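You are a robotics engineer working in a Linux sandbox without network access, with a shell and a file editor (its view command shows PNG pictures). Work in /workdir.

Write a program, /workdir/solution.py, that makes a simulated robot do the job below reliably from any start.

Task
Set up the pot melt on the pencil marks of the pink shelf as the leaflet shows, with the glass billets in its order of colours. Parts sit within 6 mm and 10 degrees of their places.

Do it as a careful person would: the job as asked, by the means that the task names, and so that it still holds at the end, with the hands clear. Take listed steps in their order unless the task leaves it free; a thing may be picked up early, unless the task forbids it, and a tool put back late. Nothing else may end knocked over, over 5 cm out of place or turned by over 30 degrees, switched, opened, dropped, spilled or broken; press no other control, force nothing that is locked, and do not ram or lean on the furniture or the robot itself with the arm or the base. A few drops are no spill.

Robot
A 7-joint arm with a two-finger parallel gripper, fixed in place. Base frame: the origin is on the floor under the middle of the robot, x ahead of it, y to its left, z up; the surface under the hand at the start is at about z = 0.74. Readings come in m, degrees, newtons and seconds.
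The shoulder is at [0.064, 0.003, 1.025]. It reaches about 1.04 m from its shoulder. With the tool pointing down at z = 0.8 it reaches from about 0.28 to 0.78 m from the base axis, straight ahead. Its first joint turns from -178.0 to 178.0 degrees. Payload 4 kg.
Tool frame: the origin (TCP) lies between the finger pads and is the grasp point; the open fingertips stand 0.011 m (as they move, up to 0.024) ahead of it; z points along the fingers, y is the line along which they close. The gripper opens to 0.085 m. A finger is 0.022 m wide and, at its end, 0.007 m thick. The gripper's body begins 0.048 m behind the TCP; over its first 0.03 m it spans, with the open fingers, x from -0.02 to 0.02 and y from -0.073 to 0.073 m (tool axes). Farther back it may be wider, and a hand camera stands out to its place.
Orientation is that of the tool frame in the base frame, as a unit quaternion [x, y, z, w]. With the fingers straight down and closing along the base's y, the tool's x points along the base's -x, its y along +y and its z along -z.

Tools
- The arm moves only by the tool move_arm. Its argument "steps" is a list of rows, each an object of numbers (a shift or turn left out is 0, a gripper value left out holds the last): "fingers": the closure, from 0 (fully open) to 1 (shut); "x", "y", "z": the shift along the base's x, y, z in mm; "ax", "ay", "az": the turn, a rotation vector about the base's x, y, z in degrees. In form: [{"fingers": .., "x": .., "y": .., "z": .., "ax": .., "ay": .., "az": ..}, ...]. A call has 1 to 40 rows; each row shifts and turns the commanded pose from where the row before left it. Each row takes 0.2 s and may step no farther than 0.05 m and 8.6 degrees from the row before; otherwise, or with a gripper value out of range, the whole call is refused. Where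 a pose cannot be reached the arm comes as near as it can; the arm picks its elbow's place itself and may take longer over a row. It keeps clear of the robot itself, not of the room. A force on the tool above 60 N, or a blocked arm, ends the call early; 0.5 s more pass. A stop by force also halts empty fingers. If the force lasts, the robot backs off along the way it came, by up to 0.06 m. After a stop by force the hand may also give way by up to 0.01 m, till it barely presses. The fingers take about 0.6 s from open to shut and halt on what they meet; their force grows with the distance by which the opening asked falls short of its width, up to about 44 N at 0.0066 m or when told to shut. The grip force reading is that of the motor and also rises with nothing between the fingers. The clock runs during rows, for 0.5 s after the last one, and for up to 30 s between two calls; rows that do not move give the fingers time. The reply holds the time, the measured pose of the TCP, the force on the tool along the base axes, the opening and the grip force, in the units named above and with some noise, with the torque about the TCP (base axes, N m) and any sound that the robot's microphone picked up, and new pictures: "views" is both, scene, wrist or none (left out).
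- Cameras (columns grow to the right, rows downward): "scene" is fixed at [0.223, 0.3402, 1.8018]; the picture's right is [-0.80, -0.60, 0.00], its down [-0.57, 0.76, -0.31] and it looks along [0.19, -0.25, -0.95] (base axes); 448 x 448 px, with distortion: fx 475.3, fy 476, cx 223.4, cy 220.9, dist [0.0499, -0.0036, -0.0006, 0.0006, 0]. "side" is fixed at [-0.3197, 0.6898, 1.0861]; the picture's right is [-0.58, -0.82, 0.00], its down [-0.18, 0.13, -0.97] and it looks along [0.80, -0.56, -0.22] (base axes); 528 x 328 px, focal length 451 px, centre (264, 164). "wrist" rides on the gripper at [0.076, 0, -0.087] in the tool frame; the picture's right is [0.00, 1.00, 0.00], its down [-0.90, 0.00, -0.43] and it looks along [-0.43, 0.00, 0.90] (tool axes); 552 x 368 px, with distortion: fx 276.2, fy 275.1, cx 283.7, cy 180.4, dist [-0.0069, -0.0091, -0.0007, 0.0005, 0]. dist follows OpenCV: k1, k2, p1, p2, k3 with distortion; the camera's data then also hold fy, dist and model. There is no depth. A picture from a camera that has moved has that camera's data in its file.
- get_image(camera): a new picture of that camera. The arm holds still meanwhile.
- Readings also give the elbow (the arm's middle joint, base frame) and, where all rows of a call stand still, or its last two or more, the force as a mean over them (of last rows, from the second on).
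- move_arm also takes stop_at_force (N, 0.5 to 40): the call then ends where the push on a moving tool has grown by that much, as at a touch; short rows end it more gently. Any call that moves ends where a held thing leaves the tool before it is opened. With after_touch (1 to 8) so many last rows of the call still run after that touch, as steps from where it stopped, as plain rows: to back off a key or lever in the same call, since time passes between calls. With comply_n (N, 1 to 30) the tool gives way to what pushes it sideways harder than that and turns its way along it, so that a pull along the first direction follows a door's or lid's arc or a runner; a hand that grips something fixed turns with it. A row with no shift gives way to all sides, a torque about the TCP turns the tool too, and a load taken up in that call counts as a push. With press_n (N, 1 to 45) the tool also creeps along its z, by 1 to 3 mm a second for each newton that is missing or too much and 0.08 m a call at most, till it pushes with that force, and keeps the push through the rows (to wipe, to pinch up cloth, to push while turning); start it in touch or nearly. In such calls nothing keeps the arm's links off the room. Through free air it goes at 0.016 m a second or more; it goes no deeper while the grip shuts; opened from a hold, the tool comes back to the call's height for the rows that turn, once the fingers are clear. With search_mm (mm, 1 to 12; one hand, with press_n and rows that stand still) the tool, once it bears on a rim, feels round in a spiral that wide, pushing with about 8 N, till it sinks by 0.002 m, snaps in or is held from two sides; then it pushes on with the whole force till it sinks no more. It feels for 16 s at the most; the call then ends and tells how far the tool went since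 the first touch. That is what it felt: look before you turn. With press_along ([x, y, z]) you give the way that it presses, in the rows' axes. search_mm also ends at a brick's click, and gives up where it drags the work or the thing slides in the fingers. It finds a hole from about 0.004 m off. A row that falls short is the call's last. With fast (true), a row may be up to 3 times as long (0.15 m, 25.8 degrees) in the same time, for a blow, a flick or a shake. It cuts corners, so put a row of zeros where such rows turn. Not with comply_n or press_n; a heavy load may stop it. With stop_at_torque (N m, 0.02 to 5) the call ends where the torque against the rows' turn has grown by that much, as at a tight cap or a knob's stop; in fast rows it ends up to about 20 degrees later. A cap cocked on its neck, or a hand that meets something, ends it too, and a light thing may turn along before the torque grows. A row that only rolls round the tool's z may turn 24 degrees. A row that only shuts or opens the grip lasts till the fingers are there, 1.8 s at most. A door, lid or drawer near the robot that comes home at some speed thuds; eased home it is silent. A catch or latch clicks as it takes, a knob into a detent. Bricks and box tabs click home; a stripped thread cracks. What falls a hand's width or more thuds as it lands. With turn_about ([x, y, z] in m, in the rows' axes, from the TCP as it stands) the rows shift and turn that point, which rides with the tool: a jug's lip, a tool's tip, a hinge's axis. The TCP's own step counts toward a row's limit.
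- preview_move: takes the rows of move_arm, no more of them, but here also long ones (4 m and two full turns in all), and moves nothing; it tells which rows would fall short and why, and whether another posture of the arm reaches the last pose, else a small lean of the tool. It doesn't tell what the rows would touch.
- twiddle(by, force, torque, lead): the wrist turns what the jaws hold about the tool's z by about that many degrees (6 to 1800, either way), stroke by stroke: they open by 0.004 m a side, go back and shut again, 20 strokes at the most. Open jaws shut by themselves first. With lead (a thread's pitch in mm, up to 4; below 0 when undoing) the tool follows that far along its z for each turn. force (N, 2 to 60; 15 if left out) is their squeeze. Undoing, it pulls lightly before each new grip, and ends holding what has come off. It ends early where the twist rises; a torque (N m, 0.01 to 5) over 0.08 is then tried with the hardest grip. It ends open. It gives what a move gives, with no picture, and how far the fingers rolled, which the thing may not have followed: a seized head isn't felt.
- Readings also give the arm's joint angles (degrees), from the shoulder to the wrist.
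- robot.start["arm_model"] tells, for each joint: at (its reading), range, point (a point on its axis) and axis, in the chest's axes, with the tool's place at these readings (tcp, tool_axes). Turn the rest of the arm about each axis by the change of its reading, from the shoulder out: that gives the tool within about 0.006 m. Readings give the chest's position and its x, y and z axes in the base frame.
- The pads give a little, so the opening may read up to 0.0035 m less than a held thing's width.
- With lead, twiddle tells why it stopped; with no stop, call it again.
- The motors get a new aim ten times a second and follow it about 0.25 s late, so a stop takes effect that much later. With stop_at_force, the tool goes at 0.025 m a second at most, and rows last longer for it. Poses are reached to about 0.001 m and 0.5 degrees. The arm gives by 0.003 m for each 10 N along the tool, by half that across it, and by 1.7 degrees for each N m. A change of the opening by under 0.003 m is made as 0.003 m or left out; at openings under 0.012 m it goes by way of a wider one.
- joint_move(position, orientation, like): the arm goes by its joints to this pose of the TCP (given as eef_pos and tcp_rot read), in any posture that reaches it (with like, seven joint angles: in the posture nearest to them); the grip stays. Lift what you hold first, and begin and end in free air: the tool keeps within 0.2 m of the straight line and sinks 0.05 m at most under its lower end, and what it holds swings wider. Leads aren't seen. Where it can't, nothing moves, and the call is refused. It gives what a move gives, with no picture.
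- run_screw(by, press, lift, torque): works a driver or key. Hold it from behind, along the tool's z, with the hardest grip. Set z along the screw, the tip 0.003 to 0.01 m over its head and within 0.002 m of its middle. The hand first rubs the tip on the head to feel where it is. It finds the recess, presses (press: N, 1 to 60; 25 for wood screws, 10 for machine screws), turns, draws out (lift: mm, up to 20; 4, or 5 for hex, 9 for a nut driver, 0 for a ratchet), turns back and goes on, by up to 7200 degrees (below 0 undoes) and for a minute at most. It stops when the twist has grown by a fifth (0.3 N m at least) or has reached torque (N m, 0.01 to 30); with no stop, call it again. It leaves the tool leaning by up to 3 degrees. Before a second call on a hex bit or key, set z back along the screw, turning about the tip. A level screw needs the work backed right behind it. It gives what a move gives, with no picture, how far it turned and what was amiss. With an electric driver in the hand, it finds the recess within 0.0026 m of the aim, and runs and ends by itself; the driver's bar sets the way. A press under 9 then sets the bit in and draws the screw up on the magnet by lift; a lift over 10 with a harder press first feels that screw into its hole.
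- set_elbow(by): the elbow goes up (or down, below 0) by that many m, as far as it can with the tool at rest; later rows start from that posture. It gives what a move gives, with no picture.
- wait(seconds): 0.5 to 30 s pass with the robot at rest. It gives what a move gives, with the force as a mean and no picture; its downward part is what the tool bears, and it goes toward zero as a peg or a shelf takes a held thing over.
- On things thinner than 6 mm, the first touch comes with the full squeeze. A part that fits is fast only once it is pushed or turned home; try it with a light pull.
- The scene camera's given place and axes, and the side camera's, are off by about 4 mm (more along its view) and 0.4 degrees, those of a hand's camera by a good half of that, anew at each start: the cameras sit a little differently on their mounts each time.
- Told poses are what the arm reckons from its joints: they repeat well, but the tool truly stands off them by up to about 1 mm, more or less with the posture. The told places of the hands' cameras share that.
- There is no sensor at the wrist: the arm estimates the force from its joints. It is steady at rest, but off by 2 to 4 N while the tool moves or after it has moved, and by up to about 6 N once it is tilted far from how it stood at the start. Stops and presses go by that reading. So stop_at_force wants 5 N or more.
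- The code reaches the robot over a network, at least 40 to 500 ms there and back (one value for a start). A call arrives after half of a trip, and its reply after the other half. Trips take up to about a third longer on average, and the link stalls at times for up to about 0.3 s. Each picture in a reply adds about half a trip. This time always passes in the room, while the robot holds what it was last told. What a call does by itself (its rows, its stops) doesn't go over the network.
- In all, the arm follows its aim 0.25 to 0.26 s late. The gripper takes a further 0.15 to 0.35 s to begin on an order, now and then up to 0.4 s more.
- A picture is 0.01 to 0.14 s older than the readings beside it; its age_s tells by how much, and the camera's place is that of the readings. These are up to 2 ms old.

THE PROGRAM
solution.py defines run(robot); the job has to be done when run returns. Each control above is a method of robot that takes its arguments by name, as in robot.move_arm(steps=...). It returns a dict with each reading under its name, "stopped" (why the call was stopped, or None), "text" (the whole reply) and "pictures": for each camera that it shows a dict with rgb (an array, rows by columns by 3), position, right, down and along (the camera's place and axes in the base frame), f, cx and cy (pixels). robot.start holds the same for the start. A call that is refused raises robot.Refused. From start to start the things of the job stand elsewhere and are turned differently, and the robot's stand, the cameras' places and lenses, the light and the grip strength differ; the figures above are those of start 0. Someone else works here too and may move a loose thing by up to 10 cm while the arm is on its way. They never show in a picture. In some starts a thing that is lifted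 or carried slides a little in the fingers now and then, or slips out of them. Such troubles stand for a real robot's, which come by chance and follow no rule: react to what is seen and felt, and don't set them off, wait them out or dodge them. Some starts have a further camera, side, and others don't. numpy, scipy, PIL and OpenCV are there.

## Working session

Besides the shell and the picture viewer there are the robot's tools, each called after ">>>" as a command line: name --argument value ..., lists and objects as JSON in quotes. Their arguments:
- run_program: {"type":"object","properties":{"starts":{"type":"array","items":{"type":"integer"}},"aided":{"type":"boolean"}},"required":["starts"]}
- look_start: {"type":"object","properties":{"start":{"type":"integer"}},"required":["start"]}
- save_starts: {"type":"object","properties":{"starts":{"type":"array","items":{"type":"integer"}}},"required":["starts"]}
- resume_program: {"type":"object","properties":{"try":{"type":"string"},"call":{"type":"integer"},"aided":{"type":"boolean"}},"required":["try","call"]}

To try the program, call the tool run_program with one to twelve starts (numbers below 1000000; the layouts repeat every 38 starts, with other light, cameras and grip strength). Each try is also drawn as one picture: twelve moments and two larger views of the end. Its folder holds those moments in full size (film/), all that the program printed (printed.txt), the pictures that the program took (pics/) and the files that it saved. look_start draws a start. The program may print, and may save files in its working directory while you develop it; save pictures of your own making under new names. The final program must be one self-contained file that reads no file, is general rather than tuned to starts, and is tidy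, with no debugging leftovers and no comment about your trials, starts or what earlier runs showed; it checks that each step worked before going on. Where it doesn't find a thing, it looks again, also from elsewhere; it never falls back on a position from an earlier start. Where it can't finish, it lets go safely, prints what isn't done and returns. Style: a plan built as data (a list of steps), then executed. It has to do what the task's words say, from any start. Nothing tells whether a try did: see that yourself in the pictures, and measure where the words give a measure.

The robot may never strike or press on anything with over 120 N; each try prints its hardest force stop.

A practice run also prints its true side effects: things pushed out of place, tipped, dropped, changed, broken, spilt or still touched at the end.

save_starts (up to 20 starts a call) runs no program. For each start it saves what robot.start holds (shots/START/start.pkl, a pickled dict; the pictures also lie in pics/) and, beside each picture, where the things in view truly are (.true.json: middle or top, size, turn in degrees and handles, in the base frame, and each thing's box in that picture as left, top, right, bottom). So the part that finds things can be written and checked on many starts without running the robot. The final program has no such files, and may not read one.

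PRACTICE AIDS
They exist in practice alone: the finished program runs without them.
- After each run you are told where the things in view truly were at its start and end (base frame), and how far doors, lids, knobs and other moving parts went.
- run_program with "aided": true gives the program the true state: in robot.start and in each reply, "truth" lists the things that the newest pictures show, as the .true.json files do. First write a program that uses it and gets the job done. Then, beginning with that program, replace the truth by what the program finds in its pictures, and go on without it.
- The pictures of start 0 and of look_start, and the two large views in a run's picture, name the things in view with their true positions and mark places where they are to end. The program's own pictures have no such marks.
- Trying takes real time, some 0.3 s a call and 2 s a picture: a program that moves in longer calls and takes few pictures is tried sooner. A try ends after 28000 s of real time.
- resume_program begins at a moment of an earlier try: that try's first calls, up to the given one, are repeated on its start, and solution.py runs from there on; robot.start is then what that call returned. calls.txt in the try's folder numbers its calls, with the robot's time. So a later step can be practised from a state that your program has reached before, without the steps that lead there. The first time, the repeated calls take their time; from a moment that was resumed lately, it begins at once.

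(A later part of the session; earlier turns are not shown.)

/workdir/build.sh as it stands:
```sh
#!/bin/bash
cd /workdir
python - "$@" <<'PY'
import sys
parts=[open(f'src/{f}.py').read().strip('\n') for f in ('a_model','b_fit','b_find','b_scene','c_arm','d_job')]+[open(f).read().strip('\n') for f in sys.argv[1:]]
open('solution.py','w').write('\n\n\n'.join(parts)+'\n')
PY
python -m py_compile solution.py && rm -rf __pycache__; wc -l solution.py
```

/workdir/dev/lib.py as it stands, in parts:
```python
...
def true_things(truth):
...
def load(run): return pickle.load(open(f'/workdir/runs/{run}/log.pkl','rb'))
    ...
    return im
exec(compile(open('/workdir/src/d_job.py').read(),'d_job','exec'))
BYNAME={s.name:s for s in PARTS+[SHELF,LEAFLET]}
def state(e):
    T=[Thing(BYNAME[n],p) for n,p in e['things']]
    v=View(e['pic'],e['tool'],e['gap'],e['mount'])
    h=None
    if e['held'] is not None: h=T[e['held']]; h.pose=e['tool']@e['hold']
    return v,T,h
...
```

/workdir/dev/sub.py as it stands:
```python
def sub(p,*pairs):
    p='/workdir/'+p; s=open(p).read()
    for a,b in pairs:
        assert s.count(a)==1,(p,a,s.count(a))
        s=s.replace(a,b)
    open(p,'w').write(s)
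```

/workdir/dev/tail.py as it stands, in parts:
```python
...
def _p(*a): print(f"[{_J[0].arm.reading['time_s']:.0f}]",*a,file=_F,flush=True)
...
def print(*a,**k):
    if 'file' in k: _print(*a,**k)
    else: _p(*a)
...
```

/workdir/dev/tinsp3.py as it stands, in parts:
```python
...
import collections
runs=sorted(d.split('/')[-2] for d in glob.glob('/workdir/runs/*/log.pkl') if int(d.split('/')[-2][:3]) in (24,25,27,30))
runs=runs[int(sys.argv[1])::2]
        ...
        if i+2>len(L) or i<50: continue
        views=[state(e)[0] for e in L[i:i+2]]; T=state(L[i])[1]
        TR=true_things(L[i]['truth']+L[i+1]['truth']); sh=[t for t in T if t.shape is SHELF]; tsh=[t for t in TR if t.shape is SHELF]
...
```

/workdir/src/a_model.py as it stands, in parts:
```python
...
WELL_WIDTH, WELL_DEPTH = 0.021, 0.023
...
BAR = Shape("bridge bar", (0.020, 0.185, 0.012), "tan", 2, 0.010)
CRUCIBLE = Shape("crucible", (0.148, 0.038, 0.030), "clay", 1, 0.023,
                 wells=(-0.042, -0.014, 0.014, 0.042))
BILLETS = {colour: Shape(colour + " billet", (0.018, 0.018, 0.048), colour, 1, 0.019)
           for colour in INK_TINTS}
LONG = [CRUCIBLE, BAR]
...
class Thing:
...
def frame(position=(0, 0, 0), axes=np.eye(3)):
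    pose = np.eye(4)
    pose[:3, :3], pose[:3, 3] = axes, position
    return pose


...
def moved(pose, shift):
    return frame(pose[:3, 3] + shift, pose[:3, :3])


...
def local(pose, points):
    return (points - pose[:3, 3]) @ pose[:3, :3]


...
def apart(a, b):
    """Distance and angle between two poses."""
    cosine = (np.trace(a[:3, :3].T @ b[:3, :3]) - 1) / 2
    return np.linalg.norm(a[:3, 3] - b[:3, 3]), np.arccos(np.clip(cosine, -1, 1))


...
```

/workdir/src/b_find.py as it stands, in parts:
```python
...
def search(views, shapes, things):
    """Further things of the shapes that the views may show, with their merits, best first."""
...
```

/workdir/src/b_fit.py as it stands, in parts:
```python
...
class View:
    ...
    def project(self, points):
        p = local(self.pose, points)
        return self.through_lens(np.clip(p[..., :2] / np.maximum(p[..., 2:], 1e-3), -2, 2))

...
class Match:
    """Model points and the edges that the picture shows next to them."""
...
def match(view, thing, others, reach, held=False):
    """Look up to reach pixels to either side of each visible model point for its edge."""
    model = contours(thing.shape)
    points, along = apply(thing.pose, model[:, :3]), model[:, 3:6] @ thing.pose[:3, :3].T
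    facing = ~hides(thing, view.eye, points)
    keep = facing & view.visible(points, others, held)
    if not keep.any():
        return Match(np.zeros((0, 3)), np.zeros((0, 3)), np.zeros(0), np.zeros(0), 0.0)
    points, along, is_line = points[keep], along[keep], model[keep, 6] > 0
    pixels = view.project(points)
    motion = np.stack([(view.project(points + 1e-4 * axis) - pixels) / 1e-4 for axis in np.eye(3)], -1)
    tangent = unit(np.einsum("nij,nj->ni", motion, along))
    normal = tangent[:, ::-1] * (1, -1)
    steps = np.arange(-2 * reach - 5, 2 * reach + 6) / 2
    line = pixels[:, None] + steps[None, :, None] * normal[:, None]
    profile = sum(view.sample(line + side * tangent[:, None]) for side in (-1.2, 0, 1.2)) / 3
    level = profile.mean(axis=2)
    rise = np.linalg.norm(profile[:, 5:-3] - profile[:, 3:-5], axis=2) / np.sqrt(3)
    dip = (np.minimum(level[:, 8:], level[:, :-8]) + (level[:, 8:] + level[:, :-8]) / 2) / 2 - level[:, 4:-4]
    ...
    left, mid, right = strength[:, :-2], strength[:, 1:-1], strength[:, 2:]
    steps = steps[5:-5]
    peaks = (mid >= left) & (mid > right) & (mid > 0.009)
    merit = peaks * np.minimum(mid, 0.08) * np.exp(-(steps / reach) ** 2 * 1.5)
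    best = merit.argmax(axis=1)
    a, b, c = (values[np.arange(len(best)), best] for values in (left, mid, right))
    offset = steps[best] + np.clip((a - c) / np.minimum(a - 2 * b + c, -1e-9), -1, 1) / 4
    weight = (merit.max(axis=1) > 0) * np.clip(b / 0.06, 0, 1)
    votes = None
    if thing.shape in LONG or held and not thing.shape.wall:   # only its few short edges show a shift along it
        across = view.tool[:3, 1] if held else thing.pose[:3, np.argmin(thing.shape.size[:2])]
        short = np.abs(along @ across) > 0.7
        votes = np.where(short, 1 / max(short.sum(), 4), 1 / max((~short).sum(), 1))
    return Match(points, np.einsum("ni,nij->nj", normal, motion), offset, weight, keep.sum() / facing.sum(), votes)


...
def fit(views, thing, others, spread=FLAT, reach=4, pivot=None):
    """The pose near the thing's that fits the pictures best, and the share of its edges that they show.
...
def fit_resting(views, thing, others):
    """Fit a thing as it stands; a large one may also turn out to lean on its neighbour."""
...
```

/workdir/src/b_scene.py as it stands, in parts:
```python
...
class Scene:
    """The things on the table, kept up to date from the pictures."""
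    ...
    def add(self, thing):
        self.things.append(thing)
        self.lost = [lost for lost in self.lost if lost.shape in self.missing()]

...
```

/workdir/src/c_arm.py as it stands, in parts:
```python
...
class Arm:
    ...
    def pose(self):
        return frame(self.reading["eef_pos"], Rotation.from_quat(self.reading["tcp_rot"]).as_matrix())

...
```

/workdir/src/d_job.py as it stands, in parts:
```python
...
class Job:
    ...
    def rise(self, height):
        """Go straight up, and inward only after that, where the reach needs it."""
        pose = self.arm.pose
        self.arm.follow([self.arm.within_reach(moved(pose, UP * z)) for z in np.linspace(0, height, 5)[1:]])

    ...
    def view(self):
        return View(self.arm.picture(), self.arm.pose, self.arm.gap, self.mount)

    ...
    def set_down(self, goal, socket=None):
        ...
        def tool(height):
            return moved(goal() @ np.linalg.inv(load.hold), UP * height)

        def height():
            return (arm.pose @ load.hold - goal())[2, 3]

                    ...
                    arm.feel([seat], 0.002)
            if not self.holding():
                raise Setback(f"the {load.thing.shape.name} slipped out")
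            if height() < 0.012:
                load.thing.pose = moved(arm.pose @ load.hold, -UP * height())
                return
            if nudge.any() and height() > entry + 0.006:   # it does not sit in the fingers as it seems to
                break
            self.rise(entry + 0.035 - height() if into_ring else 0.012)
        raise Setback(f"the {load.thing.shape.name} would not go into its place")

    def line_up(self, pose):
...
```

View /workdir/v/a.png

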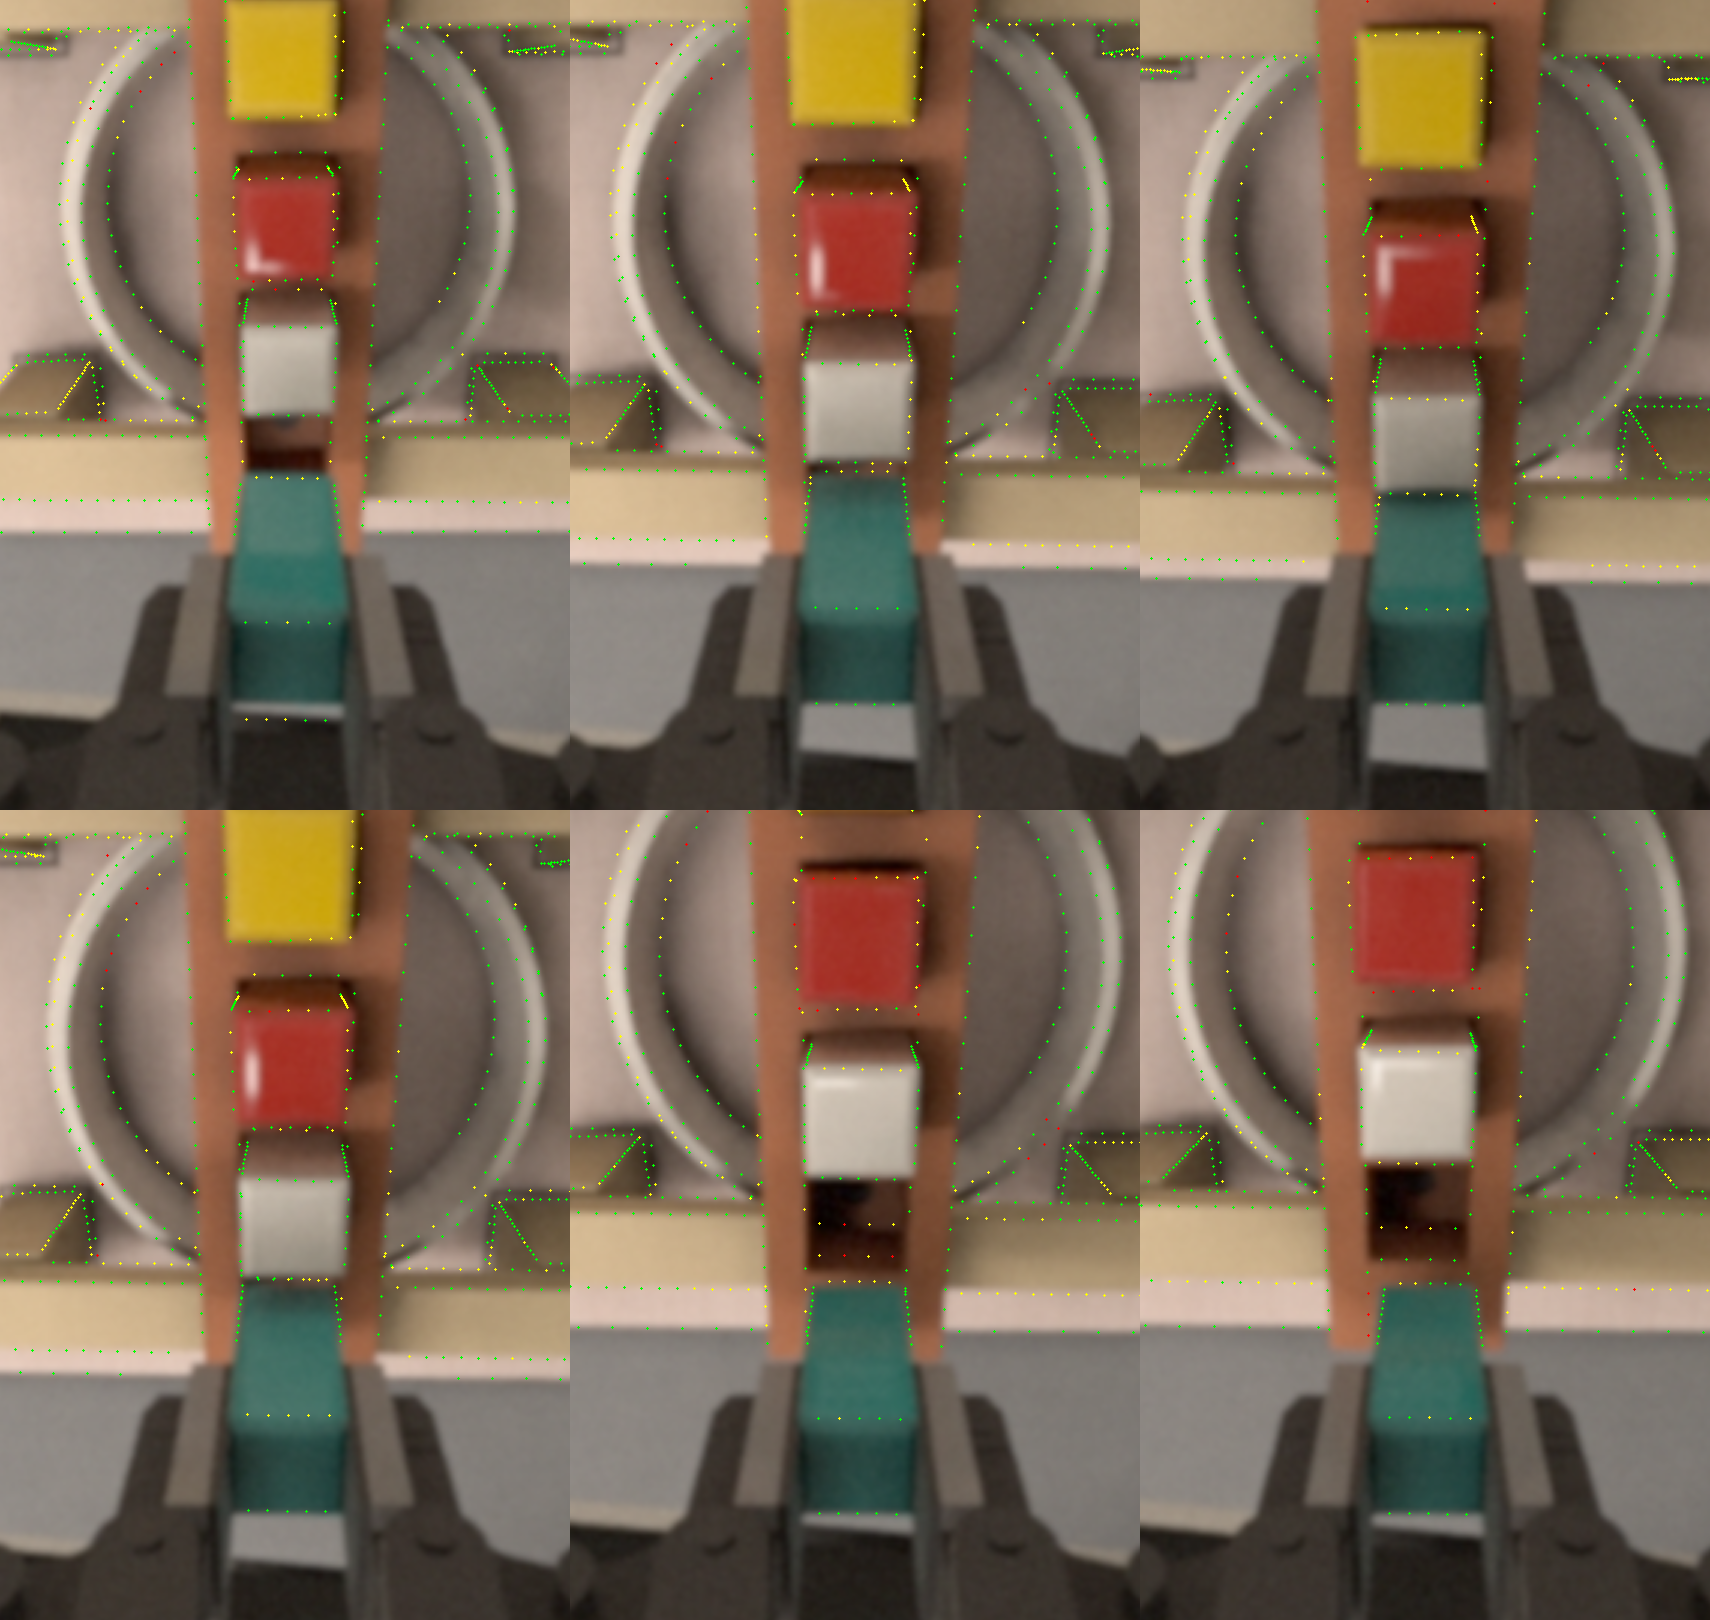

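```bash
cd /workdir && python - <<'E'
import glob,re,collections
C=collections.Counter()
for f in sorted(glob.glob('runs/0[23]*/dev.txt')):
    if int(f[5:8])<23: continue
    L=open(f).read().splitlines(); i=0
    for i,l in enumerate(L):
        if re.search(r'pick \w+ billet',l):
            j=i+1; ih=[]
            while j<len(L) and ('inhand' in L[j] or 'gripped' in L[j]):
                if 'inhand' in L[j]: ih.append(L[j])
                j+=1
            if ih: C[len(ih)]+=1
            if len(ih)>1: print(f[5:17],len(ih),l[:30],ih[0][12:110],'|',L[j][6:45])
print(sorted(C.items()))
E
```

```text
024_start186 2 [524] pick red billet cost 0.0 and [-0.1, -0.1, 0.2] [0.2, -0.0, -0.0] err [0.1, 0.4, -0.4] tilt 0 pic 73 |    down [-0.6, 0.2, -0.6] [0.2, 0.1, 1.
024_start190 3 [491] pick white billet cost 1 and [-0.2, 0.4, -1.1] [-0.6, -0.0, 0.2] err [-0.6, -3.7, -0.4] tilt 0 pic 56 | Setback: the white billet would not go 
024_start190 3 [563] pick white billet cost 0 and [-0.1, 0.1, 0.4] [-0.1, -0.4, 0.1] err [-0.8, -2.4, -0.9] tilt 0 pic 64 | Setback: the white billet would not go 
024_start190 3 [637] pick white billet cost 1 and [-0.0, 0.3, -0.5] [-0.3, 0.0, 0.1] err [0.5, -1.1, -0.2] tilt 0 pic 72 | Setback: the white billet would not go 
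024_start190 3 [711] pick white billet cost 1 and [-0.3, 0.1, -1.0] [-0.0, -0.2, 0.0] err [-1.4, -2.8, -0.5] tilt 1 pic 80 | Setback: the white billet would not go 
030_start213 12 [505] pick yellow billet cost  and [0.1, 0.3, -1.0] [-0.4, 0.6, 0.1] err [0.6, -0.1, 2.1] tilt 0 pic 61 | Setback: the yellow billet would not go
030_start217 2 [549] pick red billet cost 0.0 and [-0.2, 0.7, 6.0] [-1.0, -0.3, 0.2] err [-1.0, -1.0, -4.2] tilt 1 pic 58 |    down [0.5, -0.5, -3.4] [0.5, -0.2, 1
031_start223 12 [456] pick teal billet cost 0. and [-0.2, 0.1, 3.8] [-0.2, -0.3, 0.0] err [-2.2, -0.4, -3.9] tilt 0 pic 60 | Setback: the teal billet would not go i
[(1, 210), (2, 2), (3, 4), (12, 2)]
```

```bash
cd /workdir && python - <<'E'
import sys; sys.path.insert(0,'dev')
from sub import sub
sub('src/b_fit.py',
('''    points, along, is_line = points[keep], along[keep], model[keep, 6] > 0
    pixels = view.project(points)
''','''    votes = np.ones(len(points))
    if thing.shape in LONG or held and not thing.shape.wall:   # only its few short edges show a shift along it
        across = view.tool[:3, 1] if held else thing.pose[:3, np.argmin(thing.shape.size[:2])]
        short = np.abs(along @ across) > 0.7
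        votes = 1 / np.where(short, max((short & (keep if held else facing)).sum(), 4), max((~short & keep).sum(), 1))
    points, along, is_line = points[keep], along[keep], model[keep, 6] > 0
    pixels = view.project(points)
'''),
('''    votes = None
    if thing.shape in LONG or held and not thing.shape.wall:   # only its few short edges show a shift along it
        across = view.tool[:3, 1] if held else thing.pose[:3, np.argmin(thing.shape.size[:2])]
        short = np.abs(along @ across) > 0.7
        votes = np.where(short, 1 / max(short.sum(), 4), 1 / max((~short).sum(), 1))
    return Match(points, np.einsum("ni,nij->nj", normal, motion), offset, weight, keep.sum() / facing.sum(), votes)
''','''    slope = np.einsum("ni,nij->nj", normal, motion)
    return Match(points, slope, offset, weight, keep.sum() / facing.sum(), votes[keep])
'''))
E
cat > dev/tcru2.py <<'E'
from lib import *
runs=sorted(d.split('/')[-2] for d in glob.glob('/workdir/runs/*/log.pkl') if int(d.split('/')[-2][:3]) in (24,25,27,30,31))
runs=runs[int(sys.argv[1])::2]
R=[]
for r in runs:
    L=load(r)
    for i,e in enumerate(L):
        if not e['truth'] or i<40: continue
        v,T,h=state(e); c=[t for t in T if t.shape is CRUCIBLE]; tr=[t for t in true_things(e['truth']) if t.shape is CRUCIBLE]
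        if not c or not tr or h is None or h.shape not in BILLETS.values() or tr[0].tilt>2 or tr[0].pose[2,3]<0.82: continue
        o=[t for t in T if t is not c[0]]; tr=tr[0]
        m=match(v,tr,o,2)
        if m.share<0.2: continue
        u=c[0] if np.linalg.norm((c[0].pose-tr.pose)[:2,3])<0.0025 else tr
        p,s=fit_resting([v],u,o); p0,s0=fit([v],u,o)
        er=lambda p:np.linalg.norm((p-tr.pose)[:2,3])*1000
        row=[m.share,er(u.pose),er(p0),s0,er(p),s]
        R.append(row)
        if row[4]>2.2: print(r,i,np.round(row,2),flush=True)
R=np.array(R); print(len(R))
for q in (0,5,50,95,99,100): print(q,np.percentile(R,q,axis=0))
E
cd dev; export OMP_NUM_THREADS=1; (python tcru2.py 0 > /tmp/c0.txt 2>&1 & python tcru2.py 1 > /tmp/c1.txt 2>&1; wait); cat /tmp/c0.txt /tmp/c1.txt;  (python tcru.py 0 > /tmp/c0.txt 2>&1 & python tcru.py 1 > /tmp/c1.txt 2>&1; wait); cat /tmp/c0.txt /tmp/c1.txt
```

```text
107
0 [0.42 0.   0.08 0.66 0.08 0.66]
5 [0.46 0.   0.13 0.82 0.13 0.82]
50 [0.62 0.53 0.54 0.93 0.54 0.93]
95 [0.95 1.17 1.03 0.97 1.03 0.97]
99 [0.95 1.29 1.16 0.98 1.16 0.98]
100 [0.96 1.44 1.27 0.98 1.27 0.98]
024_start190 56 [0.49 2.19 2.89 0.88 2.89 0.88]
024_start190 57 [0.46 0.   2.91 0.9  2.91 0.9 ]
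024_start190 64 [0.57 0.   2.65 0.97 2.65 0.97]
024_start190 65 [0.55 0.   2.55 0.98 2.55 0.98]
024_start190 66 [0.55 0.   2.51 0.98 2.51 0.98]
024_start190 80 [0.49 2.15 2.9  0.9  2.9  0.9 ]
87
0 [0.41 0.   0.1  0.7  0.1  0.7 ]
5 [0.43 0.   0.22 0.8  0.22 0.8 ]
50 [0.6  0.59 0.74 0.92 0.74 0.92]
95 [0.95 2.04 2.54 0.98 2.54 0.98]
99 [0.96 2.21 2.9  0.98 2.9  0.98]
100 [0.97 2.39 2.91 0.99 2.91 0.99]
025_start189 86 [0.61 0.77 1.   0.93 1.   0.93 7.4  0.85 7.4  0.85]
025_start193 22 [0.29 1.37 1.24 0.93 1.24 0.93 6.55 0.65 6.55 0.65]
025_start193 26 [0.28 1.37 1.04 0.98 1.04 0.98 7.3  0.9  7.3  0.9 ]
025_start193 62 [0.38 0.73 0.82 0.76 0.82 0.76 4.38 0.68 4.38 0.68]
030_start211 50 [0.35 0.54 1.18 0.99 1.18 0.99 3.94 0.91 3.94 0.91]
030_start211 60 [0.65 0.1  0.73 0.94 0.73 0.94 6.66 0.9  6.66 0.9 ]
030_start213 42 [0.52 1.5  4.53 0.92 4.53 0.92 4.   0.92 4.   0.92]
030_start213 96 [0.62 0.63 0.42 0.96 0.42 0.96 7.39 0.87 7.39 0.87]
030_start215 52 [0.54 0.83 0.65 0.85 0.65 0.85 6.97 0.68 6.97 0.68]
030_start215 56 [0.58 0.41 0.87 0.84 0.87 0.84 6.55 0.75 6.55 0.75]
030_start215 60 [0.58 0.83 0.55 0.88 0.55 0.88 6.45 0.86 6.45 0.86]
030_start217 34 [0.41 0.84 7.54 0.7  7.54 0.7  3.45 0.67 3.45 0.67]
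030_start217 58 [0.55 0.42 0.56 0.89 0.56 0.89 7.81 0.65 7.81 0.65]
030_start219 60 [0.64 0.18 0.63 0.94 0.63 0.94 6.34 0.87 6.34 0.87]
134
0 [0.22 0.1  0.03 0.7  0.03 0.7  0.13 0.42 0.02 0.65]
5 [0.28 0.22 0.16 0.84 0.16 0.84 0.71 0.56 0.16 0.8 ]
50 [0.79 0.7  0.68 0.93 0.68 0.93 6.83 0.66 0.72 0.93]
95 [1.   5.94 1.56 0.98 1.56 0.98 9.   0.94 6.55 0.97]
99 [ 1.    7.22  3.69  0.99  3.69  0.99 10.34  0.98  7.4   0.99]
100 [ 1.    7.38  7.54  0.99  7.54  0.99 10.67  0.99  7.81  0.99]
bad [0.07 0.01 0.01 0.86 0.1 ]
025_start190 30 [0.3  2.42 3.75 0.94 3.75 0.94 6.25 0.6  3.68 0.94]
025_start190 38 [0.3  2.42 3.54 0.97 3.54 0.97 7.03 0.6  3.57 0.97]
025_start190 86 [0.28 1.53 2.26 0.92 2.26 0.92 5.37 0.86 5.37 0.86]
030_start210 62 [0.79 0.88 0.6  0.77 0.6  0.77 7.61 0.72 7.61 0.72]
030_start212 60 [0.65 0.57 0.32 0.89 0.32 0.89 7.25 0.87 7.25 0.87]
030_start214 62 [0.79 1.14 1.24 0.71 1.24 0.71 4.91 0.68 4.91 0.68]
030_start216 66 [0.5  0.4  0.14 0.83 0.14 0.83 8.63 0.8  8.63 0.8 ]
030_start216 72 [0.33 0.4  1.2  0.91 1.2  0.91 5.94 0.87 5.94 0.87]
030_start218 14 [0.34 0.37 0.63 0.82 0.63 0.82 7.55 0.78 7.55 0.78]
030_start218 82 [0.37 0.2  1.54 0.84 1.54 0.84 5.91 0.75 5.91 0.75]
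151
0 [0.22 0.09 0.13 0.69 0.13 0.69 0.43 0.42 0.13 0.68]
5 [0.3  0.2  0.23 0.8  0.23 0.8  1.55 0.53 0.25 0.79]
50 [0.85 0.9  0.97 0.91 0.97 0.91 7.04 0.65 1.01 0.9 ]
95 [1.   2.12 2.8  0.97 2.8  0.97 8.97 0.94 4.3  0.98]
99 [1.   2.77 3.39 0.98 3.39 0.98 9.87 0.96 7.58 0.98]
100 [ 1.    3.01  3.75  0.99  3.75  0.99 10.31  0.98  8.63  0.99]
bad [0.   0.01 0.01 0.87 0.07]
```

```bash
cd /workdir && python - <<'E'
import sys; sys.path.insert(0,'dev')
from sub import sub
sub('src/d_job.py',
('''                break
            self.rise(entry + 0.035 - height() if into_ring else 0.012)
''','''                break
            if entry == WELL_DEPTH and abs(height() - entry) < 0.006:   # the rim tells what the picture cannot
                sight = load.hold[:3, 3] - local(view.tool, view.eye)
                load.hold = moved(load.hold, sight * (entry - height()) / (arm.pose[2, :3] @ sight))
            self.rise(entry + 0.035 - height() if into_ring else 0.012)
'''))
E
cat > dev/tbar.py <<'E'
from lib import *
runs=sorted(d.split('/')[-2] for d in glob.glob('/workdir/runs/*/log.pkl') if int(d.split('/')[-2][:3]) in (30,31))
runs=runs[int(sys.argv[1])::2]
rng=np.random.default_rng(0); R=[]
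for r in runs:
    L=load(r)
    for i,e in enumerate(L):
        if not e['truth'] or i<12 or i%2: continue
        v,T,h=state(e)
        for tr in [t for t in true_things(e['truth']) if t.shape is BAR and t.tilt<2]:
            c=[t for t in T if t.shape is BAR and apart(t.pose,tr.pose)[0]<0.01 and t is not h]
            if not c: continue
            o=[t for t in T if t is not c[0]]; m=match(v,tr,o,2)
            if m.share<0.5 or rng.random()<0.5: continue
            row=[m.share,np.linalg.norm((c[0].pose-tr.pose)[:2,3])*1000]
            for d in (0,rng.choice([-1,1])*rng.uniform(0.004,0.009)):
                u=Thing(BAR,tr.pose@frame((0,d,0)))
                p,s=fit_resting([v],u,o)
                row+=[np.linalg.norm((p-tr.pose)[:2,3])*1000,s]
            R.append(row)
            if row[2]>3.5 or row[3]<0.55: print(r,i,np.round(row,2),flush=True)
R=np.array(R); print(len(R))
for q in (0,5,50,95,99,100): print(q,np.percentile(R,q,axis=0))
print('bad',(R[:,[1,2,4]]>3.5).mean(axis=0))
E
cd dev; export OMP_NUM_THREADS=1; (python tbar.py 0 > /tmp/c0.txt 2>&1 & python tbar.py 1 > /tmp/c1.txt 2>&1; wait); cat /tmp/c0.txt /tmp/c1.txt
```

```text
142
0 [0.51 0.18 0.01 0.64 0.02 0.64]
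5 [0.55 0.22 0.18 0.77 0.17 0.77]
50 [0.78 0.6  0.57 0.92 0.61 0.92]
95 [1.   1.46 1.1  0.99 1.77 0.99]
99 [1.   1.7  1.62 1.   6.69 1.  ]
100 [1.   2.21 2.37 1.   7.21 1.  ]
bad [0.   0.   0.04]
031_start222 34 [1.   1.44 3.75 0.93 3.65 0.95]
120
0 [0.51 0.11 0.14 0.6  0.14 0.54]
5 [0.57 0.17 0.19 0.72 0.19 0.72]
50 [0.78 0.6  0.71 0.91 0.77 0.91]
95 [1.   1.39 1.46 1.   6.04 1.  ]
99 [1.   1.61 2.37 1.   8.83 1.  ]
100 [ 1.    2.21  3.75  1.   16.54  1.  ]
bad [0.   0.01 0.07]
```

```bash
cd /workdir && cat > dev/rim_test.py <<'E'
_seen=set(); _f0=Scene.in_hand
def _biased(self,view,thing,hold):
    h=_f0(self,view,thing,hold)
    if thing.shape in BILLETS.values() and id(_J[0].load) not in _seen:
        _seen.add(id(_J[0].load)); _K.append(_J[0].load)
        s=h[:3,3]-local(view.tool,view.eye); h=moved(h,s/s[2]*0.0042*(-1)**len(_seen)); _p('   biased',(-1)**len(_seen))
    return h
_K=[]
Scene.in_hand=_biased
E
./build.sh dev/tail.py dev/rim_test.py
cd dev; sed -e 's/(24,25,27,30)/(31,)/; s/i+2>len/i+4>len/; s/L\[i:i+2\]/L[i:i+4]/' tinsp3.py > tinsp4.py; export OMP_NUM_THREADS=1; (python tinsp4.py 0 > /tmp/c0.txt 2>&1 & python tinsp4.py 1 > /tmp/c1.txt 2>&1; wait); cat /tmp/c0.txt /tmp/c1.txt; python - <<'E'
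import pickle,numpy as np
np.set_printoptions(precision=2,suppress=True,linewidth=170)
A=[pickle.load(open(f'/tmp/insp{i}.pkl','rb')) for i in (0,1)]
for k in A[0]:
    v=np.array(A[0][k]+A[1][k]); print(k,len(v))
    for q in (0,5,50,95): print('  ',q,np.percentile(v,q,axis=0))
    det=(v[:,5]<0.8)&(v[:,6]>np.maximum(v[:,5]+0.15,0.75))
    print('   detected',det.mean(),'fallback',(~det&(v[:,5]<0.55)).mean())
E
```

```text
1701 solution.py
031_start223 136 prop [0.6  0.7  1.51 1.89 0.62]
ring 12
   0 [0.72 0.68 1.   0.88 0.64 0.58 0.7  0.4 ]
   5 [0.73 0.71 1.   0.94 1.07 0.58 0.72 0.4 ]
   50 [0.83 0.83 1.41 1.71 3.21 0.63 0.79 0.87]
   95 [0.91 0.91 2.11 3.59 4.6  0.68 0.89 3.27]
   detected 0.6666666666666666 fallback 0.0
liner 12
   0 [0.73 0.73 0.07 0.07 0.84 0.45 0.73 0.07]
   5 [0.78 0.78 0.07 0.07 1.17 0.47 0.78 0.08]
   50 [0.88 0.88 0.5  0.5  3.15 0.55 0.88 0.33]
   95 [0.93 0.93 1.06 1.06 4.46 0.61 0.93 0.99]
   detected 0.9166666666666666 fallback 0.08333333333333333
bar 24
   0 [0.79 0.77 0.18 0.18 0.07 0.19 0.79 0.05]
   5 [0.82 0.82 0.23 0.23 0.14 0.23 0.82 0.22]
   50 [0.92 0.92 0.81 0.78 0.4  0.49 0.93 0.61]
   95 [0.96 0.96 1.77 1.77 0.66 0.56 0.96 1.24]
   detected 1.0 fallback 0.0
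crucible 10
   0 [0.84 0.84 0.15 0.15 0.07 0.31 0.84 0.12]
   5 [0.85 0.85 0.26 0.26 0.11 0.32 0.85 0.22]
   50 [0.93 0.93 0.62 0.62 0.29 0.37 0.93 0.67]
   95 [0.94 0.94 1.36 1.36 0.69 0.61 0.94 1.07]
   detected 1.0 fallback 0.0
billet 43
   0 [0.68 0.6  0.16 0.16 0.1  0.26 0.67 0.06]
   5 [0.7  0.62 0.24 0.35 0.14 0.32 0.7  0.17]
   50 [0.81 0.81 1.01 1.01 1.   0.43 0.81 0.54]
   95 [0.9  0.9  1.89 1.97 2.62 0.56 0.91 1.36]
   detected 0.8604651162790697 fallback 0.13953488372093023
prop 48
   0 [0.6  0.69 0.11 0.14 0.28 0.31 0.64 0.17]
   5 [0.64 0.7  0.22 0.28 0.36 0.38 0.67 0.56]
   50 [0.8  0.8  0.76 0.99 0.86 0.55 0.81 1.34]
   95 [0.91 0.91 1.74 3.4  2.56 0.75 0.9  3.26]
   detected 0.5 fallback 0.20833333333333334
```

>>> run_program --starts '[223,213,229,230]' --aided true

```text
start 223: the program ran to its end; ended at 710 s after 463 calls; force stops 0; side effects: none; picture: runs/032_start223/film.png
truly, at the start (base frame, m): marked melt shelf middle [0.445, 0.089, 0.747], turned 6.0 degrees; steel melt ring middle [0.427, 0.345, 0.752], turned -149.0 degrees; fibre liner middle [0.388, -0.129, 0.759], turned -87.0 degrees; square shelf prop middle [0.306, 0.497, 0.765], turned 90.0 degrees; square shelf prop middle [0.288, 0.31, 0.765], turned 160.0 degrees; square shelf prop middle [0.416, -0.228, 0.765], turned -170.0 degrees; square shelf prop middle [0.511, -0.125, 0.765], turned 44.0 degrees; bridge bar middle [0.417, 0.556, 0.746], turned -81.0 degrees; bridge bar middle [0.61, 0.351, 0.746], turned -13.0 degrees; four-well crucible middle [0.571, -0.144, 0.755], turned -89.0 degrees; teal glass billet middle [0.65, -0.132, 0.764], turned 42.0 degrees; white glass billet middle [0.397, -0.274, 0.764], turned 156.0 degrees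; red glass billet middle [0.482, -0.076, 0.764], turned -6.0 degrees; yellow glass billet middle [0.611, 0.166, 0.764], turned 176.0 degrees; pot melt leaflet middle [0.788, 0.171, 0.873], turned -81.0 degrees
truly, at the end (base frame, m): marked melt shelf middle [0.445, 0.09, 0.747], turned 6.0 degrees; steel melt ring middle [0.444, 0.089, 0.766], turned -142.0 degrees; fibre liner middle [0.445, 0.09, 0.773], turned 128.0 degrees; square shelf prop middle [0.496, 0.175, 0.779], turned 96.0 degrees; square shelf prop middle [0.377, 0.161, 0.779], turned -83.0 degrees; square shelf prop middle [0.513, 0.019, 0.779], turned 7.0 degrees; square shelf prop middle [0.394, 0.005, 0.779], turned 96.0 degrees; bridge bar middle [0.506, 0.096, 0.81], turned 6.0 degrees; bridge bar middle [0.386, 0.083, 0.81], turned 7.0 degrees; four-well crucible middle [0.445, 0.09, 0.831], turned 6.0 degrees; teal glass billet middle [0.405, 0.087, 0.847], turned 96.0 degrees; white glass billet middle [0.43, 0.088, 0.847], turned -174.0 degrees; red glass billet middle [0.461, 0.092, 0.847], turned -84.0 degrees; yellow glass billet middle [0.487, 0.094, 0.847], turned -84.0 degrees; pot melt leaflet middle [0.788, 0.171, 0.873], turned -81.0 degrees
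RESULT undone []

start 213: the program ran to its end; ended at 782 s after 431 calls; force stops 0; side effects: none; picture: runs/032_start213/film.png
truly, at the start (base frame, m): marked melt shelf middle [0.443, -0.007, 0.747], turned -88.0 degrees; steel melt ring middle [0.483, 0.233, 0.752], turned -72.0 degrees; fibre liner middle [0.35, -0.217, 0.759], turned -89.0 degrees; square shelf prop middle [0.566, 0.383, 0.765], turned 87.0 degrees; square shelf prop middle [0.491, 0.375, 0.765], turned 120.0 degrees; square shelf prop middle [0.61, -0.275, 0.765], turned -118.0 degrees; square shelf prop middle [0.541, -0.239, 0.765], turned 103.0 degrees; bridge bar middle [0.635, -0.043, 0.746], turned -179.0 degrees; bridge bar middle [0.314, 0.241, 0.746], turned -13.0 degrees; four-well crucible middle [0.758, -0.304, 0.755], turned 57.0 degrees; teal glass billet middle [0.605, -0.198, 0.764], turned 87.0 degrees; white glass billet middle [0.484, -0.275, 0.764], turned -42.0 degrees; red glass billet middle [0.503, -0.353, 0.764], turned -22.0 degrees; yellow glass billet middle [0.402, -0.313, 0.764], turned -29.0 degrees
truly, at the end (base frame, m): marked melt shelf middle [0.443, -0.007, 0.747], turned -88.0 degrees; steel melt ring middle [0.443, -0.006, 0.766], turned -160.0 degrees; fibre liner middle [0.444, -0.006, 0.773], turned 41.0 degrees; square shelf prop middle [0.524, -0.063, 0.779], turned 2.0 degrees; square shelf prop middle [0.519, 0.057, 0.779], turned 3.0 degrees; square shelf prop middle [0.368, -0.07, 0.779], turned -88.0 degrees; square shelf prop middle [0.363, 0.051, 0.779], turned -88.0 degrees; bridge bar middle [0.441, 0.053, 0.81], turned 92.0 degrees; bridge bar middle [0.446, -0.067, 0.81], turned -87.0 degrees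; four-well crucible middle [0.443, -0.006, 0.831], turned 92.0 degrees; teal glass billet middle [0.441, 0.037, 0.847], turned 92.0 degrees; white glass billet middle [0.441, 0.009, 0.847], turned -89.0 degrees; red glass billet middle [0.442, -0.021, 0.847], turned -88.0 degrees; yellow glass billet middle [0.443, -0.047, 0.847], turned 3.0 degrees; pot melt leaflet middle [0.796, 0.01, 0.873], turned -95.0 degrees
RESULT undone []

start 229: the program ran to its end; ended at 647 s after 363 calls; force stops 0; side effects: none; picture: runs/032_start229/film.png
truly, at the start (base frame, m): marked melt shelf middle [0.329, 0.4, 0.747], turned -45.0 degrees; steel melt ring middle [0.05, 0.464, 0.752], turned -10.0 degrees; fibre liner middle [0.462, 0.124, 0.759], turned 49.0 degrees; square shelf prop middle [0.182, 0.77, 0.765], turned 138.0 degrees; square shelf prop middle [-0.08, 0.553, 0.765], turned -128.0 degrees; square shelf prop middle [0.684, 0.12, 0.765], turned 9.0 degrees; square shelf prop middle [0.601, 0.112, 0.765], turned 104.0 degrees; bridge bar middle [-0.024, 0.704, 0.746], turned 146.0 degrees; bridge bar middle [0.202, 0.638, 0.746], turned -6.0 degrees; four-well crucible middle [0.522, 0.207, 0.755], turned 133.0 degrees; teal glass billet middle [0.635, 0.277, 0.764], turned -135.0 degrees; white glass billet middle [0.237, 0.271, 0.764], turned 37.0 degrees; red glass billet middle [0.275, 0.231, 0.764], turned -70.0 degrees; yellow glass billet middle [0.529, 0.279, 0.764], turned -121.0 degrees; pot melt leaflet middle [0.487, 0.68, 0.873], turned -46.0 degrees
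truly, at the end (base frame, m): marked melt shelf middle [0.329, 0.4, 0.747], turned -45.0 degrees; steel melt ring middle [0.329, 0.4, 0.766], turned -54.0 degrees; fibre liner middle [0.329, 0.4, 0.773], turned -136.0 degrees; square shelf prop middle [0.34, 0.498, 0.779], turned -135.0 degrees; square shelf prop middle [0.233, 0.388, 0.779], turned 135.0 degrees; square shelf prop middle [0.427, 0.413, 0.779], turned -45.0 degrees; square shelf prop middle [0.317, 0.303, 0.779], turned 45.0 degrees; bridge bar middle [0.371, 0.357, 0.81], turned 135.0 degrees; bridge bar middle [0.286, 0.443, 0.81], turned -45.0 degrees; four-well crucible middle [0.329, 0.4, 0.831], turned -45.0 degrees; teal glass billet middle [0.298, 0.43, 0.847], turned 45.0 degrees; white glass billet middle [0.32, 0.41, 0.847], turned 45.0 degrees; red glass billet middle [0.337, 0.39, 0.847], turned -45.0 degrees; yellow glass billet middle [0.357, 0.369, 0.847], turned -45.0 degrees; pot melt leaflet middle [0.487, 0.68, 0.873], turned -46.0 degrees
RESULT undone []

start 230: the program ran to its end; ended at 671 s after 333 calls; force stops 0; side effects: none; picture: runs/032_start230/film.png
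truly, at the start (base frame, m): marked melt shelf middle [0.435, 0.362, 0.747], turned 152.0 degrees; steel melt ring middle [0.225, 0.55, 0.752], turned 14.0 degrees; fibre liner middle [0.58, 0.191, 0.759], turned -45.0 degrees; square shelf prop middle [0.178, 0.702, 0.765], turned 22.0 degrees; square shelf prop middle [0.369, 0.744, 0.765], turned -31.0 degrees; square shelf prop middle [0.578, 0.028, 0.765], turned -39.0 degrees; square shelf prop middle [0.667, 0.043, 0.765], turned 103.0 degrees; bridge bar middle [0.326, 0.618, 0.746], turned 48.0 degrees; bridge bar middle [0.359, 0.664, 0.746], turned 48.0 degrees; four-well crucible middle [0.758, 0.28, 0.755], turned -29.0 degrees; teal glass billet middle [0.903, 0.262, 0.764], turned -171.0 degrees; white glass billet middle [0.603, 0.475, 0.764], turned 29.0 degrees; red glass billet middle [0.648, 0.132, 0.764], turned 90.0 degrees; yellow glass billet middle [0.653, 0.274, 0.764], turned 92.0 degrees
truly, at the end (base frame, m): marked melt shelf middle [0.435, 0.362, 0.747], turned 152.0 degrees; steel melt ring middle [0.434, 0.361, 0.766], turned 146.0 degrees; fibre liner middle [0.434, 0.362, 0.773], turned -93.0 degrees; square shelf prop middle [0.525, 0.403, 0.779], turned -28.0 degrees; square shelf prop middle [0.42, 0.459, 0.779], turned -118.0 degrees; square shelf prop middle [0.345, 0.323, 0.779], turned 61.0 degrees; square shelf prop middle [0.451, 0.265, 0.779], turned 62.0 degrees; bridge bar middle [0.382, 0.391, 0.81], turned -28.0 degrees; bridge bar middle [0.488, 0.334, 0.81], turned -29.0 degrees; four-well crucible middle [0.436, 0.362, 0.831], turned -28.0 degrees; teal glass billet middle [0.399, 0.382, 0.847], turned 152.0 degrees; white glass billet middle [0.423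, 0.368, 0.847], turned -28.0 degrees; red glass billet middle [0.449, 0.355, 0.847], turned -28.0 degrees; yellow glass billet middle [0.472, 0.341, 0.847], turned 62.0 degrees; pot melt leaflet middle [0.655, 0.666, 0.873], turned -35.0 degrees
RESULT undone []
```

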